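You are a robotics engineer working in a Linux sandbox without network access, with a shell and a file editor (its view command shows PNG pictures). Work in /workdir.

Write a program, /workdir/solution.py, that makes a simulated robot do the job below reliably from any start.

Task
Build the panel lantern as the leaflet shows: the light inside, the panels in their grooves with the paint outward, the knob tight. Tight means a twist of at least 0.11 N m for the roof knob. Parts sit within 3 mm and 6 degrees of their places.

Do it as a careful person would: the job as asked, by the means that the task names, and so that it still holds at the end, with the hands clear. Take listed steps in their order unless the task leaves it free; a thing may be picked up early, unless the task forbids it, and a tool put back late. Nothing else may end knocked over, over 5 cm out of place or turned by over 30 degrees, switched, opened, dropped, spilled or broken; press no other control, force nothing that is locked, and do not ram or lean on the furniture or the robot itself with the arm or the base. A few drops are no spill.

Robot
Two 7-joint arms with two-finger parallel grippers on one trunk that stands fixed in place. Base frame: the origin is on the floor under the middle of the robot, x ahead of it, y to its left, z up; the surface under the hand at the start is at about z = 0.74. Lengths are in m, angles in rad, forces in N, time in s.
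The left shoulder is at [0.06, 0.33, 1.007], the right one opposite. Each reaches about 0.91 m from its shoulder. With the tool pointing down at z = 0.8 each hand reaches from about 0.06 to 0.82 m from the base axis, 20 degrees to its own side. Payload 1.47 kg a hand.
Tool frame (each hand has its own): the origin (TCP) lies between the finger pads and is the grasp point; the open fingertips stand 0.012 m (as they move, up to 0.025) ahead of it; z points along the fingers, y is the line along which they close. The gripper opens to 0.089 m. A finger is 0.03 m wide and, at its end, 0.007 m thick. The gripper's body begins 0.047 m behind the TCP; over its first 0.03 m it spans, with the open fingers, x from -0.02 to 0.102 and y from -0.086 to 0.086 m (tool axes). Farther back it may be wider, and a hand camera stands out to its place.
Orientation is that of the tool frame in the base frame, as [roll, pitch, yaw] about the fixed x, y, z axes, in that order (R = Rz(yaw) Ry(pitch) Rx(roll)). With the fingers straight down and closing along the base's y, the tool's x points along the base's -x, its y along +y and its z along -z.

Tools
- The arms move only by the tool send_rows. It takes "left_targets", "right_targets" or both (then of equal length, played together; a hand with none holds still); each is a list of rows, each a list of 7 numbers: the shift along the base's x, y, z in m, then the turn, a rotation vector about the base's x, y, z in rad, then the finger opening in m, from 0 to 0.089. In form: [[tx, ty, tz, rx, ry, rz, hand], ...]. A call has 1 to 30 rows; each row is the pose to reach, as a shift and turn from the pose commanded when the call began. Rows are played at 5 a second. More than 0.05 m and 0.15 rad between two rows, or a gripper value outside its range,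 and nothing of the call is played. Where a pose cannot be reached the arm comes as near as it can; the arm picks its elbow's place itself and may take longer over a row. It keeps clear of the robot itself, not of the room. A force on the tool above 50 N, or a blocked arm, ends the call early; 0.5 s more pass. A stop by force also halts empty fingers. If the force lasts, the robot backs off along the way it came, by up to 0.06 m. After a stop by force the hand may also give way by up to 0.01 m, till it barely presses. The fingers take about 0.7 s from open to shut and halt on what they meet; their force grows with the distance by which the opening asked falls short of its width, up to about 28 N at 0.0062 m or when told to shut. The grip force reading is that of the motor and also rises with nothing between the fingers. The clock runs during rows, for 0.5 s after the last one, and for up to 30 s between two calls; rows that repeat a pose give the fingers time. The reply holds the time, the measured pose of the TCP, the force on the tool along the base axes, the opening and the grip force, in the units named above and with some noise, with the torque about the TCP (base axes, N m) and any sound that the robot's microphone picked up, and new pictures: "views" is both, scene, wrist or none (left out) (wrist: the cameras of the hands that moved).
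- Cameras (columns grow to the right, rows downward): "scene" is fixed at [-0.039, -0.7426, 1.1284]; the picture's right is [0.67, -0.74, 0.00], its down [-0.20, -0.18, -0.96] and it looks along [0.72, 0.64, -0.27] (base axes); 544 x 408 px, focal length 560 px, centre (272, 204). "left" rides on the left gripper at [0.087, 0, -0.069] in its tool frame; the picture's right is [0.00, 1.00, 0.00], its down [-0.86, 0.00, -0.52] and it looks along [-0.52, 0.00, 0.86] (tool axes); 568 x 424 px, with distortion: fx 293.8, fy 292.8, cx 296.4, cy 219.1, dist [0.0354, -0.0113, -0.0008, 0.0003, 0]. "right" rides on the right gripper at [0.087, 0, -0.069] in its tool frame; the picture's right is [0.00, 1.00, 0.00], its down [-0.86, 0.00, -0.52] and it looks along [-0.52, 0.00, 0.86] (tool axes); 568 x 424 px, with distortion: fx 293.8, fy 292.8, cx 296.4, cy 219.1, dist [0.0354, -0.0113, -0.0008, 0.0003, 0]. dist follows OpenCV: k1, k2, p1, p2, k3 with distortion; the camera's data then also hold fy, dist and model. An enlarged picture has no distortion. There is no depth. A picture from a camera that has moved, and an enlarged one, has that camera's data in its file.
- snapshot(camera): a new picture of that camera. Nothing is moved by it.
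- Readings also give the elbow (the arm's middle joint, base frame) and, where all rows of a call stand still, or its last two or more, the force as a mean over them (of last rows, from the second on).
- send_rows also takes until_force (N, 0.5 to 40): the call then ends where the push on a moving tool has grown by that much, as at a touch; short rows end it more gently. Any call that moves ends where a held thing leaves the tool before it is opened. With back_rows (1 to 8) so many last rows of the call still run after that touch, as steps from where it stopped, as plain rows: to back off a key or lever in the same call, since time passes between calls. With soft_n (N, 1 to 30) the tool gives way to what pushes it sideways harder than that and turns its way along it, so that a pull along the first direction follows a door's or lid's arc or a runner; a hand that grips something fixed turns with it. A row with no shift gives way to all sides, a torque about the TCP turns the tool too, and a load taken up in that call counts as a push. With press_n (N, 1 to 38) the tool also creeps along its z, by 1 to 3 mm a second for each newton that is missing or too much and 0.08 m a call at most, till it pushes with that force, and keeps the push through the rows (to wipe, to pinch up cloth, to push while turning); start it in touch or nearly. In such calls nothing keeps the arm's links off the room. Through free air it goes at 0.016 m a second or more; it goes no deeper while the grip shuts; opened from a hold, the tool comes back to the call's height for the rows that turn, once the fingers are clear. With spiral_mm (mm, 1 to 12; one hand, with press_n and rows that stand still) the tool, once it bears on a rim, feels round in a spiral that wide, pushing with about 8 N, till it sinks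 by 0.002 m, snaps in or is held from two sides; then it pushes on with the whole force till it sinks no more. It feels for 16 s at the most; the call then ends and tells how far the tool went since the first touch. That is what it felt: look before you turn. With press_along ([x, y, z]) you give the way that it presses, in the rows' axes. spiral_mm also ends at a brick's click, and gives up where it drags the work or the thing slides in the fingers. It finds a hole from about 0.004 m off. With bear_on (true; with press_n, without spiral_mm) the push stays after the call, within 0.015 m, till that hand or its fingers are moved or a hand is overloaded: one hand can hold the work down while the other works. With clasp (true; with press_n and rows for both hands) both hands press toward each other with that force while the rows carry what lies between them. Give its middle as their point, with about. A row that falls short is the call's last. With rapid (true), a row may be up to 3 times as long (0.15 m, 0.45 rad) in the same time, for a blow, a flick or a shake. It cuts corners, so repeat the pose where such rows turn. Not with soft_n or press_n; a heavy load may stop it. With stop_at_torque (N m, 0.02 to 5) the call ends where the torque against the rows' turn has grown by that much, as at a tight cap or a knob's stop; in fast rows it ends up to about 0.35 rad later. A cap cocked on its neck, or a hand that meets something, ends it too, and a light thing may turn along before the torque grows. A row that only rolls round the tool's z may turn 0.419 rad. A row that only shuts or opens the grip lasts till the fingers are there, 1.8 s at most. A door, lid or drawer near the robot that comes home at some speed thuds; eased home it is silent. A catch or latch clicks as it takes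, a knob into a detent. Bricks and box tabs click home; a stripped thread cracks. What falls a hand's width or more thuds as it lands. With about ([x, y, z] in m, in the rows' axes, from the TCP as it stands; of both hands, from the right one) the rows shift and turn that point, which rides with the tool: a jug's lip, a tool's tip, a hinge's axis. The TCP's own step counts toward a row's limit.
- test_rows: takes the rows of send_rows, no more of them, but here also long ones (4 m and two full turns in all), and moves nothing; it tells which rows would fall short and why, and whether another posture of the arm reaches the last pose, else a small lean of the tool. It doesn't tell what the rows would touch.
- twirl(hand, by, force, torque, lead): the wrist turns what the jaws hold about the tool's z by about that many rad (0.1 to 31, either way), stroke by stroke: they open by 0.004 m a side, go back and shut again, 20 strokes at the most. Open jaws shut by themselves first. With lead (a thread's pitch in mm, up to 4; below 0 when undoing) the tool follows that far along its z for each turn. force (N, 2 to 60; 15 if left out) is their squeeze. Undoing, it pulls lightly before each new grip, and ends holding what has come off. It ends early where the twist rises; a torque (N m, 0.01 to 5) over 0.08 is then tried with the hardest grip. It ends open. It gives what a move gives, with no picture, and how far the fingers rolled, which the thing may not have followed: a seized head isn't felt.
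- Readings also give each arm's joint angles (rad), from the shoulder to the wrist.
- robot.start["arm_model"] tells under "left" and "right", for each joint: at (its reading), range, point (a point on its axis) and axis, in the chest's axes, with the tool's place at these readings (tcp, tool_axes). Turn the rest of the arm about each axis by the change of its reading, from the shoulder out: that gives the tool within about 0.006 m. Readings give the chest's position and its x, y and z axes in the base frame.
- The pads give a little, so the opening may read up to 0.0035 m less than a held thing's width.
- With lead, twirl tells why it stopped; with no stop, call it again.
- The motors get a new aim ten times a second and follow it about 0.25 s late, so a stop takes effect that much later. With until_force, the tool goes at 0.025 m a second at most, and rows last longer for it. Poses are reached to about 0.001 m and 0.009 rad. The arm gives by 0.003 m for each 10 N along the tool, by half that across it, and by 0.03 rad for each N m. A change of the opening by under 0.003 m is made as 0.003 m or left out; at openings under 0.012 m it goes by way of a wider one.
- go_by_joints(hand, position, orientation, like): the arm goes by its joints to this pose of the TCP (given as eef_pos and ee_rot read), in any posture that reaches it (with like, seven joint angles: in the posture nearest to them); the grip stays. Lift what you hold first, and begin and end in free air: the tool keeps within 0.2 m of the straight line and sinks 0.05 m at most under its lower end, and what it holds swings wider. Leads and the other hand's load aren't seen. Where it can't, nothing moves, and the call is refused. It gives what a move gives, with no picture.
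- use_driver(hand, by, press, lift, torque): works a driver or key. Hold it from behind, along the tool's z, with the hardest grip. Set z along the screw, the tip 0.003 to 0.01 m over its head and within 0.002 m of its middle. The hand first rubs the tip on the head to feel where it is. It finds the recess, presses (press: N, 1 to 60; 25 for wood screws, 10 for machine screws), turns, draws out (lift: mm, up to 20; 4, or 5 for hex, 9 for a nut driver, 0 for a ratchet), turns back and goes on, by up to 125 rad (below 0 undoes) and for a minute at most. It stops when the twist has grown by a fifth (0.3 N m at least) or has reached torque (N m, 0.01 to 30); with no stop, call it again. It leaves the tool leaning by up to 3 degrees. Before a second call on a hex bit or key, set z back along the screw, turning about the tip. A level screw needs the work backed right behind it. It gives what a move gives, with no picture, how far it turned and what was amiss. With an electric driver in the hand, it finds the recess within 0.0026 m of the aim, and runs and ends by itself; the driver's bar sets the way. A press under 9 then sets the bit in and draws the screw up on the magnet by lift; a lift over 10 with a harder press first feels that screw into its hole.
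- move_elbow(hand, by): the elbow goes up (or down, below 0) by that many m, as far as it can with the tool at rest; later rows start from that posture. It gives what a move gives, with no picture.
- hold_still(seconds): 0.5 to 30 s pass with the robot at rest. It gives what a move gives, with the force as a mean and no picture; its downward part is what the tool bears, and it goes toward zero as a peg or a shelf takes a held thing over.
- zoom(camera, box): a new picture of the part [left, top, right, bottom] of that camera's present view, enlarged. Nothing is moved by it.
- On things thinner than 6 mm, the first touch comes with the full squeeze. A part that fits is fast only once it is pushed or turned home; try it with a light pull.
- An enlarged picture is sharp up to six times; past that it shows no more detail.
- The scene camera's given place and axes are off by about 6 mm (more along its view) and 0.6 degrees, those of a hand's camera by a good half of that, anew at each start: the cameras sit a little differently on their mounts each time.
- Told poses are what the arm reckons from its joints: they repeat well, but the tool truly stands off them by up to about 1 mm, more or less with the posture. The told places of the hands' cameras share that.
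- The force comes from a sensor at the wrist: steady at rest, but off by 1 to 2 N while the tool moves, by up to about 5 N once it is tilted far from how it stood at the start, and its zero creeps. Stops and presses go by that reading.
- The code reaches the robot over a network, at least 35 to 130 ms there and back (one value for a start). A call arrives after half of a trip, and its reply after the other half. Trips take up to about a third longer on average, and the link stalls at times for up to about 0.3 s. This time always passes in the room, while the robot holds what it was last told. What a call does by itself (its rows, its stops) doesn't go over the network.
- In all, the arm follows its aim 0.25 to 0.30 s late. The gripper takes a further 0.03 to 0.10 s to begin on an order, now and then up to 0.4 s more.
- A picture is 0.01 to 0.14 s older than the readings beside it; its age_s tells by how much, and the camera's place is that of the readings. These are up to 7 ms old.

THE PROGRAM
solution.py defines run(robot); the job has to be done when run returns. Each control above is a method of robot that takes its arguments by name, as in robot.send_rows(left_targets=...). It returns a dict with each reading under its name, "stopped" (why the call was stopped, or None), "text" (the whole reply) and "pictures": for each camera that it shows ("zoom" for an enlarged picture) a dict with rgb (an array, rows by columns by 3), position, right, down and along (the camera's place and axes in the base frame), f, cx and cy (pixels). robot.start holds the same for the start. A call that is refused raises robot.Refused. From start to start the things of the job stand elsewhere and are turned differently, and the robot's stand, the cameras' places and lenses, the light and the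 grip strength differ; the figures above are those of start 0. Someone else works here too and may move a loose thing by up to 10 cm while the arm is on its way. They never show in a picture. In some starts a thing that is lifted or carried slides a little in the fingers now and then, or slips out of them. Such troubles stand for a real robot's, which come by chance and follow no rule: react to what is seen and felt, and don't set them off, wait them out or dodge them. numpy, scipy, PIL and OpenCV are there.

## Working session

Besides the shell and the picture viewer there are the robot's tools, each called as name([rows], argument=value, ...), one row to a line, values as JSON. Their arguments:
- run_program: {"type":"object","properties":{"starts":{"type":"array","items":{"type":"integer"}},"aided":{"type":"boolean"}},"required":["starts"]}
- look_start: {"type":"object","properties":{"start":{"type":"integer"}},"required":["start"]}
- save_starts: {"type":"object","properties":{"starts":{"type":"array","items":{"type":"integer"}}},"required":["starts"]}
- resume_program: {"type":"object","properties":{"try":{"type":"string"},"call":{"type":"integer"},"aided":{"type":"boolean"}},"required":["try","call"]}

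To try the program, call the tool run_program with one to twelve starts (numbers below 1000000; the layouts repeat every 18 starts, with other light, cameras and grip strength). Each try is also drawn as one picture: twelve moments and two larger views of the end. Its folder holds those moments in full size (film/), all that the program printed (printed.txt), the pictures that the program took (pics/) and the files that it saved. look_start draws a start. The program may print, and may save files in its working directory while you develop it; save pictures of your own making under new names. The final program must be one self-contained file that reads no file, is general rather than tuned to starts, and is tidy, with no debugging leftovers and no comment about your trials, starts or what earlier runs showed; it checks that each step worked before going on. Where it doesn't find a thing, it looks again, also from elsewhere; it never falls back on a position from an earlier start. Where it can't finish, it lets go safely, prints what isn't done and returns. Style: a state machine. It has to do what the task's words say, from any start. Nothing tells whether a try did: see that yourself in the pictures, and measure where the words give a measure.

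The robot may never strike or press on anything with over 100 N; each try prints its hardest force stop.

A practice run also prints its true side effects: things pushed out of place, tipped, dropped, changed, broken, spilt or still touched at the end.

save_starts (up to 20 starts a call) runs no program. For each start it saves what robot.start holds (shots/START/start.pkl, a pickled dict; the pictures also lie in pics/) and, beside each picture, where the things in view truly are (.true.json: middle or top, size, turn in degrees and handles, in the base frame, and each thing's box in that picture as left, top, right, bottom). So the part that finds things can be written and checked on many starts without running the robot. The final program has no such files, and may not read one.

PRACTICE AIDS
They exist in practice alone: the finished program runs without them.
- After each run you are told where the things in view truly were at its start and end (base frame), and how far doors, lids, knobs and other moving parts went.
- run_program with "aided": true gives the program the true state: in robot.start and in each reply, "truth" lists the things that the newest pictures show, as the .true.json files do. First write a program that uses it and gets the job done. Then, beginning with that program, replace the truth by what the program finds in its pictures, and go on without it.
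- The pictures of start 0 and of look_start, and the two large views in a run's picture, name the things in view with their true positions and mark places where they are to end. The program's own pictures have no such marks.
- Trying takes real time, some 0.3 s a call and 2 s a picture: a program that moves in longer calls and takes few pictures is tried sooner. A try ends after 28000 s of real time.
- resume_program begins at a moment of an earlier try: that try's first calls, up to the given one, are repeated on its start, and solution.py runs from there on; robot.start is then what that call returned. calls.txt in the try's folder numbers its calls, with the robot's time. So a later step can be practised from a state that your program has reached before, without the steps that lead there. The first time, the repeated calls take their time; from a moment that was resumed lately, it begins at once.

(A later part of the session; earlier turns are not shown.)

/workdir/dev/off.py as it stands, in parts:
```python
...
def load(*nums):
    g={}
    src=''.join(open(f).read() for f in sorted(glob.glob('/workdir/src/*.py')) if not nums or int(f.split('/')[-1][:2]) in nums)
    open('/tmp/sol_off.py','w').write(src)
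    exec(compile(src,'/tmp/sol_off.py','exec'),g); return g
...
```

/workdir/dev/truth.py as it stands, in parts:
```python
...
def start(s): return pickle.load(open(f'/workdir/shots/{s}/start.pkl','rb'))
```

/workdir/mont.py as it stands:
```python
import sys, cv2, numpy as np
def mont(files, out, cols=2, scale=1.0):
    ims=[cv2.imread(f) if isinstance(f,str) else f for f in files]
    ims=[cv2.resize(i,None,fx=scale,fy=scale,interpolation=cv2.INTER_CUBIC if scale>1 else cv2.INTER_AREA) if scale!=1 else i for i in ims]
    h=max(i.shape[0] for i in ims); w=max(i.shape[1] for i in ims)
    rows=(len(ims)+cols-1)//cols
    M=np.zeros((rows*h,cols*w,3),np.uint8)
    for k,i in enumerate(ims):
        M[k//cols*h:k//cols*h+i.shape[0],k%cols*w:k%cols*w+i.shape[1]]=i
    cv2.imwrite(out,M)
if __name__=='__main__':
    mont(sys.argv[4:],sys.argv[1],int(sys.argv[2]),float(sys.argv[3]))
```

run_program(starts=[3,14,11,1], aided=true)

```text
start 3: the program ran to its end; ended at 269 s after 176 calls; force stops 0; side effects: none; picture: runs/013_start3/film.png
truly, at the start (base frame, m): lantern base middle [0.574, -0.025, 0.751], turned 171.0 degrees; battery tea light middle [0.723, 0.277, 0.758], turned 86.0 degrees; grooved post middle [0.633, -0.183, 0.806], turned -90.0 degrees; grooved post middle [0.633, -0.243, 0.806], turned 90.0 degrees; grooved post middle [0.693, -0.183, 0.806], turned 0.0 degrees; grooved post middle [0.693, -0.243, 0.806], turned -180.0 degrees; poured panel middle [0.499, 0.188, 0.792], turned -102.0 degrees; poured panel middle [0.545, 0.178, 0.792], turned -102.0 degrees; poured panel middle [0.587, 0.169, 0.792], turned -102.0 degrees; poured panel middle [0.633, 0.16, 0.792], turned -102.0 degrees; lantern roof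 middle [0.565, -0.362, 0.76], turned -14.0 degrees; roof knob middle [0.729, -0.324, 0.754], turned 134.0 degrees; slotted block middle [0.566, 0.174, 0.751], turned -102.0 degrees; post block middle [0.663, -0.213, 0.752], turned -90.0 degrees
truly, at the end (base frame, m): lantern base middle [0.574, -0.025, 0.751], turned 171.0 degrees; battery tea light middle [0.574, -0.026, 0.774], turned 46.0 degrees; grooved post middle [0.538, 0.024, 0.806], turned -99.0 degrees; grooved post middle [0.623, 0.011, 0.806], turned 170.0 degrees; grooved post middle [0.609, -0.075, 0.806], turned 81.0 degrees; grooved post middle [0.524, -0.061, 0.806], turned -9.0 degrees; poured panel middle [0.499, 0.188, 0.792], turned -102.0 degrees; poured panel middle [0.545, 0.178, 0.792], turned -102.0 degrees; poured panel middle [0.587, 0.169, 0.792], turned -102.0 degrees; poured panel middle [0.633, 0.16, 0.792], turned -102.0 degrees; lantern roof middle [0.565, -0.362, 0.76], turned -14.0 degrees; roof knob middle [0.729, -0.324, 0.754], turned 134.0 degrees; slotted block middle [0.566, 0.174, 0.751], turned -102.0 degrees
PICK: the panel is not where it was
SURVEY: the left hand did not arrive: None
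SURVEY: the left hand did not arrive: None
SURVEY: the left hand did not arrive: None
Not done: panel 1, panel 2, panel 3, panel 4, the roof, the knob

start 14: the program ran to its end; ended at 323 s after 213 calls; force stops 0; side effects: lantern panel is still touched; picture: runs/013_start14/film.png
truly, at the start (base frame, m): lantern base middle [0.508, -0.018, 0.751], turned 83.0 degrees; battery tea light middle [0.69, -0.009, 0.758], turned 163.0 degrees; grooved post middle [0.627, -0.076, 0.806], turned -98.0 degrees; grooved post middle [0.619, -0.135, 0.806], turned 82.0 degrees; grooved post middle [0.686, -0.084, 0.806], turned -8.0 degrees; grooved post middle [0.678, -0.143, 0.806], turned 172.0 degrees; poured panel middle [0.518, 0.204, 0.792], turned -106.0 degrees; poured panel middle [0.563, 0.191, 0.792], turned -106.0 degrees; poured panel middle [0.604, 0.18, 0.792], turned -106.0 degrees; poured panel middle [0.65, 0.167, 0.792], turned -106.0 degrees; lantern roof middle [0.496, -0.192, 0.76], turned -89.0 degrees; roof knob middle [0.759, -0.339, 0.754], turned 71.0 degrees; slotted block middle [0.584, 0.186, 0.751], turned -106.0 degrees; post block middle [0.652, -0.11, 0.752], turned -98.0 degrees
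truly, at the end (base frame, m): lantern base middle [0.507, -0.018, 0.751], turned 83.0 degrees; battery tea light middle [0.508, -0.017, 0.774], turned 157.0 degrees; grooved post middle [0.469, 0.03, 0.806], turned -97.0 degrees; grooved post middle [0.555, 0.019, 0.806], turned 173.0 degrees; grooved post middle [0.545, -0.066, 0.806], turned 84.0 degrees; grooved post middle [0.459, -0.055, 0.806], turned -7.0 degrees; poured panel middle [0.402, 0.421, 1.04], turned -180.0 degrees; poured panel middle [0.562, 0.192, 0.792], turned -106.0 degrees; poured panel middle [0.605, 0.179, 0.792], turned -106.0 degrees; poured panel middle [0.649, 0.167, 0.792], turned -106.0 degrees; lantern roof middle [0.496, -0.192, 0.76], turned -89.0 degrees; roof knob middle [0.759, -0.339, 0.754], turned 71.0 degrees
ALIGN: the left hand did not arrive: None
ALIGN: the left hand did not arrive: None
ALIGN: the left hand did not arrive: None
ALIGN: the left hand did not arrive: None
Not done: panel 1, panel 2, panel 3, panel 4, the roof, the knob

start 11: the program ran to its end; ended at 385 s after 312 calls; force stops 0; side effects: lantern light is still touched; picture: runs/013_start11/film.png
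truly, at the start (base frame, m): lantern base middle [0.55, 0.006, 0.751], turned -79.0 degrees; battery tea light middle [0.59, 0.259, 0.758], turned 178.0 degrees; grooved post middle [0.657, -0.17, 0.806], turned -88.0 degrees; grooved post middle [0.659, -0.23, 0.806], turned 92.0 degrees; grooved post middle [0.717, -0.168, 0.806], turned 2.0 degrees; grooved post middle [0.719, -0.228, 0.806], turned -178.0 degrees; poured panel middle [0.504, 0.166, 0.792], turned -94.0 degrees; poured panel middle [0.551, 0.163, 0.792], turned -94.0 degrees; poured panel middle [0.593, 0.16, 0.792], turned -94.0 degrees; poured panel middle [0.641, 0.157, 0.792], turned -94.0 degrees; lantern roof middle [0.571, -0.392, 0.76], turned 5.0 degrees; roof knob middle [0.658, -0.093, 0.754], turned 75.0 degrees; slotted block middle [0.572, 0.162, 0.751], turned -94.0 degrees
truly, at the end (base frame, m): lantern base middle [0.55, 0.006, 0.751], turned -79.0 degrees; battery tea light middle [0.389, 0.419, 1.065], turned 148.0 degrees; grooved post middle [0.657, -0.17, 0.806], turned -88.0 degrees; grooved post middle [0.659, -0.23, 0.806], turned 92.0 degrees; grooved post middle [0.717, -0.168, 0.806], turned 2.0 degrees; grooved post middle [0.719, -0.228, 0.806], turned -178.0 degrees; poured panel middle [0.504, 0.166, 0.792], turned -94.0 degrees; poured panel middle [0.551, 0.163, 0.792], turned -94.0 degrees; poured panel middle [0.593, 0.16, 0.792], turned -94.0 degrees; poured panel middle [0.641, 0.157, 0.792], turned -94.0 degrees; lantern roof middle [0.571, -0.392, 0.76], turned 5.0 degrees; roof knob middle [0.658, -0.093, 0.754], turned 75.0 degrees
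ALIGN: the light is not seen in the fingers
ALIGN: the light is not seen in the fingers
ALIGN: the light is not seen in the fingers
ALIGN: the light is not seen in the fingers
Not done: the light, post 1, post 2, post 3, post 4, panel 1, panel 2, panel 3, panel 4, the roof, the knob

start 1: the program ran to its end; ended at 113 s after 54 calls; force stops 0; side effects: none; picture: runs/013_start1/film.png
truly, at the start (base frame, m): lantern base middle [0.645, -0.109, 0.751], turned 6.0 degrees; battery tea light middle [0.755, 0.22, 0.758], turned 136.0 degrees; grooved post middle [0.673, -0.253, 0.806], turned -84.0 degrees; grooved post middle [0.679, -0.313, 0.806], turned 96.0 degrees; grooved post middle [0.733, -0.247, 0.806], turned 6.0 degrees; grooved post middle [0.739, -0.307, 0.806], turned -174.0 degrees; poured panel middle [0.541, 0.066, 0.792], turned -83.0 degrees; poured panel middle [0.588, 0.072, 0.792], turned -83.0 degrees; poured panel middle [0.63, 0.077, 0.792], turned -83.0 degrees; poured panel middle [0.677, 0.083, 0.792], turned -83.0 degrees; lantern roof middle [0.556, -0.303, 0.76], turned -7.0 degrees; roof knob middle [0.699, -0.471, 0.754], turned -43.0 degrees; slotted block middle [0.609, 0.075, 0.751], turned -83.0 degrees; drying rack middle [-0.01, -0.748, 0.879], turned 180.0 degrees
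truly, at the end (base frame, m): lantern base middle [0.545, -0.077, 0.751], turned 23.0 degrees; battery tea light middle [0.755, 0.232, 0.758], turned 135.0 degrees; grooved post middle [0.673, -0.253, 0.806], turned -84.0 degrees; grooved post middle [0.679, -0.313, 0.806], turned 96.0 degrees; grooved post middle [0.733, -0.247, 0.806], turned 6.0 degrees; grooved post middle [0.739, -0.307, 0.806], turned -174.0 degrees; poured panel middle [0.541, 0.066, 0.792], turned -83.0 degrees; poured panel middle [0.588, 0.072, 0.792], turned -83.0 degrees; poured panel middle [0.63, 0.077, 0.792], turned -83.0 degrees; poured panel middle [0.677, 0.083, 0.792], turned -83.0 degrees; lantern roof middle [0.556, -0.303, 0.76], turned -7.0 degrees; roof knob middle [0.699, -0.471, 0.754], turned -43.0 degrees
ALIGN: the left hand did not arrive: stopped in row 7 (left hand): the held thing left the tool; the commanded pose is now the measured one
Not done: the light, post 1, post 2, post 3, post 4, panel 1, panel 2, panel 3, panel 4, the roof, the knob
```

```bash
cd /workdir && for s in 3 14 11 1; do echo == $s; grep "RESULT\|TROUBLE" runs/013_start$s/log.txt | cut -c1-130; done; grep -B12 -A8 -m1 TROUBLE runs/013_start3/log.txt | cut -c1-170
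```

```text
== 3
 40   78.9 RESULT light try 1 ALIGN off x -0.30..-0.14 y 0.09..0.25 left 4.0
 43   82.2 RESULT light try 2 ALIGN off x -0.24..-0.10 y 0.02..0.15 left 4.3
 46   86.2 RESULT light try 2 RELEASE off x -0.30..-0.15 y -0.16..-0.01 left -0.8
 78  130.3 RESULT post try 0 RELEASE off x -0.06..0.05 y 0.04..0.14 left 0.3
105  164.5 RESULT post try 0 RELEASE off x 0.08..0.09 y -0.25..-0.24 left -0.7
128  199.8 RESULT post try 0 RELEASE off x 0.34..0.36 y -0.10..-0.08 left -0.2
160  239.6 RESULT post try 0 RELEASE off x -0.02..0.08 y 0.13..0.23 left 0.8
172  260.2 TROUBLE the panel is not where it was
173  262.3 TROUBLE the left hand did not arrive: None
174  263.1 TROUBLE the left hand did not arrive: None
175  263.9 TROUBLE the left hand did not arrive: None
== 14
 41   82.0 RESULT light try 0 RELEASE off x 0.17..0.33 y 0.11..0.28 left 1.5
 65  113.5 RESULT post try 0 RELEASE off x -0.17..-0.15 y -0.11..-0.09 left 0.9
 99  160.0 RESULT post try 0 RELEASE off x 0.06..0.15 y -0.23..-0.14 left -0.0
141  217.8 RESULT post try 1 ALIGN off x 0.21..0.28 y -0.03..0.05 left 12.0
144  221.2 RESULT post try 2 ALIGN off x 0.19..0.25 y 0.13..0.19 left 12.1
152  230.4 RESULT post try 2 RELEASE off x -0.29..-0.18 y -0.06..0.05 left -1.1
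178  264.6 RESULT post try 0 RELEASE off x -0.29..-0.13 y -0.31..-0.15 left -0.5
194  290.5 TROUBLE the left hand did not arrive: None
200  300.3 TROUBLE the left hand did not arrive: None
206  309.4 TROUBLE the left hand did not arrive: None
212  318.9 TROUBLE the left hand did not arrive: None
== 11
 41   77.3 RESULT light try 1 ALIGN off x 0.70..0.79 y 0.67..0.76 left -3.8
 54   90.0 RESULT light try 2 ALIGN off x 1.60..1.73 y 0.45..0.48 left -3.9
 63  101.4 RESULT light try 3 ALIGN off x 1.63..1.76 y 0.46..0.52 left -3.8
 90  132.1 RESULT light try 4 ALIGN off x -0.06..-0.05 y -0.16..-0.16 left -4.6
115  158.5 RESULT light try 5 ALIGN off x -0.45..-0.25 y -0.12..0.07 left -4.3
144  189.6 RESULT light try 6 ALIGN off x -0.27..0.08 y 0.00..0.35 left -4.9
178  226.9 RESULT light try 7 ALIGN off x 1.01..1.30 y 0.50..0.79 left -3.9
205  254.6 RESULT light try 8 ALIGN off x 0.81..1.03 y 0.37..0.60 left -4.7
239  291.2 RESULT light try 9 ALIGN off x 0.04..0.10 y -0.05..0.01 left -3.8
262  315.3 RESULT light try 10 ALIGN off x 0.40..0.47 y 0.18..0.26 left -3.8
273  325.1 TROUBLE the light is not seen in the fingers
297  355.5 TROUBLE the light is not seen in the fingers
304  367.6 TROUBLE the light is not seen in the fingers
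311  379.8 TROUBLE the light is not seen in the fingers
== 1
 53  109.4 TROUBLE the left hand did not arrive: stopped in row 7 (left hand): the held thing left the tool; the commanded pose is
164  245.9    send_ r 11  at 573.9 -89.9 939.7 h/t/r 25.0 30.3 -0.0 F [ 1.2 -0.5  0.5] Tz 0.06 gap 34.4 q3 -0.67 q7 -0.13/-0.00 
165  245.9     fit base [165] share 0.98 n 51 d (-0.12 -0.16 0.60 | 0.00 0.00 -0.05) at 573.1 -24.9 739.2  T 0.9 -0.1 0.8 y0 t0
165  245.9     fit post [165] share 0.98 n 46 d (-0.07 -0.18 0.21 | 0.13 -0.05 0.48) at 608.7 -74.4 747.4  T 0.2 -0.5 0.6 y-0 t0
165  245.9 ARRANGE panel 1 
165  245.9 CHOOSE panel 1 
166  249.6    send_ r 13  at 379.0 -420.3 1079.5 h/t/r -0.0 30.4 0.2 F [ 1.8 -1.3  0.1] Tz 0.09 gap 34.4 q3 -0.55 q7 0.23/0.28 
167  252.1    send_ l 9  at 422.6 214.6 907.5 h/t/r -17.8 54.5 0.2 F [-0.4  0.2  0.1] Tz 0.0 gap 52.0 q3 -1.06 q7 1.80/-0.00 
168  252.1     fit panel block [168] share 0.95 n 56 d (-1.26 0.59 1.31 | 0.00 0.00 0.02) at 566.1 173.5 740.1  T -0.1 0.5 -0.1 y0 t0
169  252.1 PICK panel 1 right panel try 0
170  255.2    send_ l 9  at 379.6 419.5 1079.7 h/t/r -0.2 29.6 0.2 F [-0.1  0.3  0.1] Tz -0.02 gap 52.0 q3 -0.57 q7 0.27/-0.28 
171  260.2    send_ r 21  at 499.4 187.9 878.5 h/t/r 77.4 0.3 0.2 F [0.3 0.  0.3] Tz -0.01 gap 22.4 q3 -0.43 q7 -0.64/0.49 
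172  260.2     fit panel [172] share 0.57 n 49 d (0.07 0.96 0.00 | 1.20 -0.25 3.54) at 501.1 187.9 748.1  T -1.3 -0.2 -0.0 y-3 t1
172  260.2 TROUBLE the panel is not where it was
172  260.2 RECOVER panel 1 right panel try 0
172  260.2 SURVEY panel 1 
173  262.3    send_ l 11  at 447.3 270.2 1095.5 h/t/r -0.0 29.6 0.4 F [-0.2  0.2  0.4] Tz -0.02 gap 52.0 q3 -0.40 q7 0.59/0.15 
173  262.3 TROUBLE the left hand did not arrive: None
173  262.3 RECOVER panel 1 
173  262.3 SURVEY panel 1 
174  263.1    send_ l 6  at 447.1 270.0 1095.0 h/t/r -0.1 29.6 0.3 F [-0.1  0.2  0.4] Tz -0.01 gap 52.0 q3 -0.40 q7 0.59/0.15 
174  263.1 TROUBLE the left hand did not arrive: None
```

```bash
cd /workdir && grep -A14 -m1 " PICK" runs/013_start1/log.txt | cut -c1-230;  grep -B14 -m1 TROUBLE runs/013_start14/log.txt | cut -c1-170; grep -A16 -m1 " PICK" runs/013_start11/log.txt | cut -c1-170
```

```text
 46   98.9 PICK the light left light try 0
 47  101.9    send_ l 11  at 755.1 221.3 811.6 h/t/r 0.4 0.1 0.2 F [-0.1 -0.3 -0.2] Tz 0.0 gap 62.0 q3 -0.09 q7 0.13/0.16 
 48  101.9     fit light [48] share 0.83 n 53 d (-1.54 -0.85 0.00 | 0.00 0.00 0.00) at 754.2 221.1 740.0  T 0.8 -1.1 -0.5 y-0 t0
 49  103.0    send_ l 2  at 754.0 220.2 796.5 h/t/r 0.4 0.1 0.3 F [-0.1 -0.1  0. ] Tz 0.02 gap 62.0 q3 -0.09 q7 0.13/0.17 
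 50  104.7    send_ l 5 {'until_force': 6} at 754.1 220.2 772.1 h/t/r 0.4 0.1 0.2 F [ 0.  -0.2  0.2] Tz 0.01 gap 62.0 q3 -0.09 q7 0.13/0.17 
 51  105.9    send_ l 1  at 754.0 220.1 772.1 h/t/r 0.5 0.1 0.2 F [-0.1  0.   0.1] Tz 0.01 gap 36.8 q3 -0.09 q7 0.13/0.17 
 52  107.3    send_ l 4  at 753.4 220.2 794.2 h/t/r 0.4 0.1 0.2 F [ 0.  -0.5 -0.2] Tz 0.02 gap 36.8 q3 -0.09 q7 0.13/0.17 
 52  107.3 ALIGN the light left light try 0
 53  109.4    send_ l 21  at 730.5 192.2 914.9 h/t/r -3.2 -0.0 0.0 F [ 0.  -0.1 -0.2] Tz 0.0 gap 0.0 q3 -0.07 q7 0.12/0.15 STOP stopped in row 7 (left hand): the held thing left the tool; the commanded pose is now the measured one
 53  109.4 TROUBLE the left hand did not arrive: stopped in row 7 (left hand): the held thing left the tool; the commanded pose is now the measured one
 53  109.4 RECOVER the light left light try 0
 53  109.4 FINISH the light left light try 0
 54  113.0    send_ l 15  at 379.4 420.4 1080.0 h/t/r -0.1 30.0 0.1 F [ 0.4 -0.2 -0.6] Tz 0.02 gap 0.0 q3 -0.28 q7 -0.15/-0.28 
 54  113.0 END
183  270.9 ARRANGE panel 1 
183  270.9 CHOOSE panel 1 
184  274.3    send_ r 13  at 379.2 -419.6 1079.9 h/t/r -0.2 30.0 0.2 F [-1.2  1.1  0.7] Tz -0.08 gap 34.0 q3 -0.59 q7 0.31/0.28 
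185  276.8    send_ l 9  at 440.4 227.9 908.3 h/t/r -15.3 54.9 0.2 F [ 0.4 -0.4 -0.7] Tz 0.04 gap 34.3 q3 -0.12 q7 -0.04/-0.01 
186  276.8     fit panel block [186] share 0.98 n 46 d (-1.35 0.57 0.86 | 0.00 0.00 -0.06) at 583.7 185.6 739.4  T 0.3 0.4 0.6 y0 t0
187  276.8 PICK panel 1 left panel try 0
188  281.6    send_ l 18  at 518.9 205.3 877.8 h/t/r 73.4 -0.2 -0.3 F [ 0.4  0.1 -0.3] Tz 0.0 gap 22.4 q3 0.65 q7 -1.27/1.55 
189  281.6     fit panel [189] share 1.00 n 49 d (0.67 0.06 0.08 | 1.28 0.13 0.14) at 518.7 203.9 747.5  T 0.2 -0.1 0.5 y0 t1
190  282.8    send_ l 2  at 516.8 205.4 862.5 h/t/r 73.7 -0.0 -1.6 F [ 0.1 -0.4 -0.5] Tz 0.01 gap 22.4 q3 0.64 q7 -1.24/1.55 
191  284.4    send_ l 5 {'until_force': 6} at 516.6 204.9 837.6 h/t/r 73.6 -0.0 -1.5 F [0.4 0.  0. ] Tz 0.0 gap 22.4 q3 0.63 q7 -1.22/1.55 
192  285.4    send_ l 1  at 516.6 205.0 837.6 h/t/r 73.6 -0.0 -1.5 F [ 0.2  0.  -0.1] Tz 0.0 gap 4.0 q3 0.63 q7 -1.22/1.55 
193  286.8    send_ l 4  at 516.8 205.2 860.0 h/t/r 73.6 -0.0 -1.6 F [ 0.1 -0.6 -0.9] Tz 0.0 gap 4.0 q3 0.65 q7 -1.24/1.55 
193  286.8 ALIGN panel 1 left panel try 0
194  290.5    send_ l 17  at 512.5 40.3 973.7 h/t/r -0.5 0.2 -0.5 F [-0.4 -0.6  0. ] Tz 0.0 gap 4.0 q3 0.56 q7 -2.43/0.56 
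194  290.5 TROUBLE the left hand did not arrive: None
 28   59.1 PICK the light left light try 0
 29   62.6    send_ l 13  at 589.7 259.6 812.5 h/t/r 30.3 0.2 -0.1 F [ 0.  -0.1  0.1] Tz -0.01 gap 62.0 q3 -0.56 q7 0.42/0.66 
 30   62.6     fit light [30] share 1.00 n 52 d (-0.47 -0.12 0.00 | 0.00 0.00 0.00) at 589.7 259.6 740.0  T 0.3 -0.6 -0.5 y0 t0
 31   63.7    send_ l 2  at 589.7 260.1 797.5 h/t/r 30.3 0.3 -0.1 F [-0.2  0.  -0.1] Tz 0.0 gap 62.0 q3 -0.55 q7 0.40/0.66 
 32   65.3    send_ l 5 {'until_force': 6} at 590.0 260.0 772.9 h/t/r 30.3 0.3 -0.1 F [0.  0.2 0.1] Tz -0.01 gap 62.0 q3 -0.52 q7 0.38/0.66 
 33   66.5    send_ l 1  at 589.5 260.3 772.2 h/t/r 30.3 0.2 -0.1 F [0.  0.1 0. ] Tz -0.01 gap 37.2 q3 -0.52 q7 0.38/0.66 
 34   67.8    send_ l 4  at 589.7 259.9 794.5 h/t/r 30.3 0.2 -0.1 F [-0.2  0.1 -0.3] Tz -0.01 gap 37.2 q3 -0.54 q7 0.41/0.66 
 34   67.8 ALIGN the light left light try 0
 35   72.1    send_ l 18  at 549.6 6.0 808.1 h/t/r -18.4 0.1 0.0 F [-0.2  0.1 -0.3] Tz 0.0 gap 37.2 q3 -0.33 q7 0.11/0.26 
 36   72.1     fit light [36] share 0.91 n 34 d (0.00 0.36 0.06 | 0.08 -0.08 -0.00) at 549.9 6.2 775.8  T 0.1 -1.2 -0.3 y0 t0
 36   72.1     fit base [36] share 0.99 n 78 d (0.96 0.84 1.78 | 0.00 0.00 0.10) at 550.6 6.7 740.0  T -0.6 -0.7 0.0 y-0 t0
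 37   73.6    send_ l 3  at 550.3 6.9 796.7 h/t/r -18.4 0.1 0.0 F [ 0.2 -0.1 -0.3] Tz 0.0 gap 37.2 q3 -0.33 q7 0.10/0.26 
 38   74.8    send_ l 3  at 550.4 6.7 797.1 h/t/r -18.4 0.1 0.0 F [-0.2  0.3 -0.4] Tz -0.01 gap 37.2 q3 -0.32 q7 0.10/0.26 
 39   74.8     fit light [39] share 0.81 n 36 d (-0.02 0.49 0.03 | 0.13 -0.25 0.00) at 550.8 7.0 764.8  T -0.7 -1.1 0.7 y0 t0
 39   74.8     fit light [39] share 0.71 n 24 d (0.76 0.93 -0.01 | -0.02 -0.04 -0.00) at 551.7 6.7 760.8  T -1.6 -0.8 4.7 y0 t0
 39   74.8     fit light [39] share 0.79 n 24 d (-0.19 0.47 0.04 | -0.07 0.12 -0.00) at 550.7 7.1 756.8  T -0.7 -1.1 8.7 y-0 t0
 39   74.8     fit light [39] share 0.64 n 25 d (1.12 0.94 0.00 | -0.05 0.11 0.00) at 551.9 6.5 752.8  T -1.9 -0.5 12.7 y-0 t0
```

```bash
cd /workdir && python3 -c "
import pickle,numpy as np
s=pickle.load(open('shots/3/start.pkl','rb'))
for side in ('left','right'):
    m=s['arm_model'][side]
    for k in range(7): print(side,k+1,m['at'][k],m['range'][k],m['point'][k],m['axis'][k])
    print(m['tcp'],m['tool_axes'])
"; python3 mont.py pics/a.png 2 0.62 runs/013_start3/ov_172.jpg runs/013_start14/ov_189.jpg runs/013_start11/ov_039.jpg runs/013_start14/ov_186.jpg
```

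```text
left 1 0.66811 [-3.05433, 3.05433] [0.06, 0.33, 0.0] [0.0, 0.0, -1.0]
left 2 -0.36041 [-2.02458, 2.05949] [0.06, 0.33, 0.0] [0.6195, 0.785, 0.0]
left 3 -0.27943 [-3.05433, 3.05433] [-0.0211, 0.394, 0.2742] [0.2768, -0.2185, -0.9357]
left 4 2.19685 [-0.05236, 3.15905] [0.0249, 0.3761, 0.292] [0.3929, 0.9144, -0.0973]
left 5 -0.10175 [-3.05433, 3.05433] [0.3463, 0.236, 0.2724] [-0.8728, 0.4041, 0.2737]
left 6 1.29364 [-1.65806, 3.10669] [0.3463, 0.236, 0.2724] [0.4203, 0.9074, 0.0004]
left 7 -2.70893 [-3.05433, 3.05433] [0.4153, 0.2041, 0.1754] [-0.0002, -0.0003, 1.0]
[0.4153, 0.2041, 0.0256] [[-1.0, 0.001, -0.0002], [0.001, 1.0, 0.0003], [0.0002, 0.0003, -1.0]]
right 1 1.37724 [-3.05433, 3.05433] [0.06, -0.33, 0.0] [0.0, 0.0, 1.0]
right 2 -0.60127 [-2.02458, 2.05949] [0.06, -0.33, 0.0] [-0.9813, 0.1923, 0.0]
right 3 -0.80268 [-3.05433, 3.05433] [0.0281, -0.4927, 0.2416] [-0.1088, -0.5551, 0.8246]
right 4 2.14274 [-0.05236, 3.15905] [0.071, -0.4704, 0.2622] [-0.5678, 0.7156, 0.4069]
right 5 -0.42289 [-3.05433, 3.05433] [0.3533, -0.2638, 0.2928] [0.745, 0.6569, -0.1158]
right 6 1.45456 [-1.65806, 3.10669] [0.3533, -0.2638, 0.2928] [-0.6614, 0.75, -0.0009]
right 7 -2.41815 [-3.05433, 3.05433] [0.4103, -0.2136, 0.1958] [0.0007, -0.0005, -1.0]
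[0.4104, -0.2137, 0.046] [[-1.0, 0.0007, -0.0007], [0.0007, 1.0, -0.0005], [0.0007, -0.0005, -1.0]]
```

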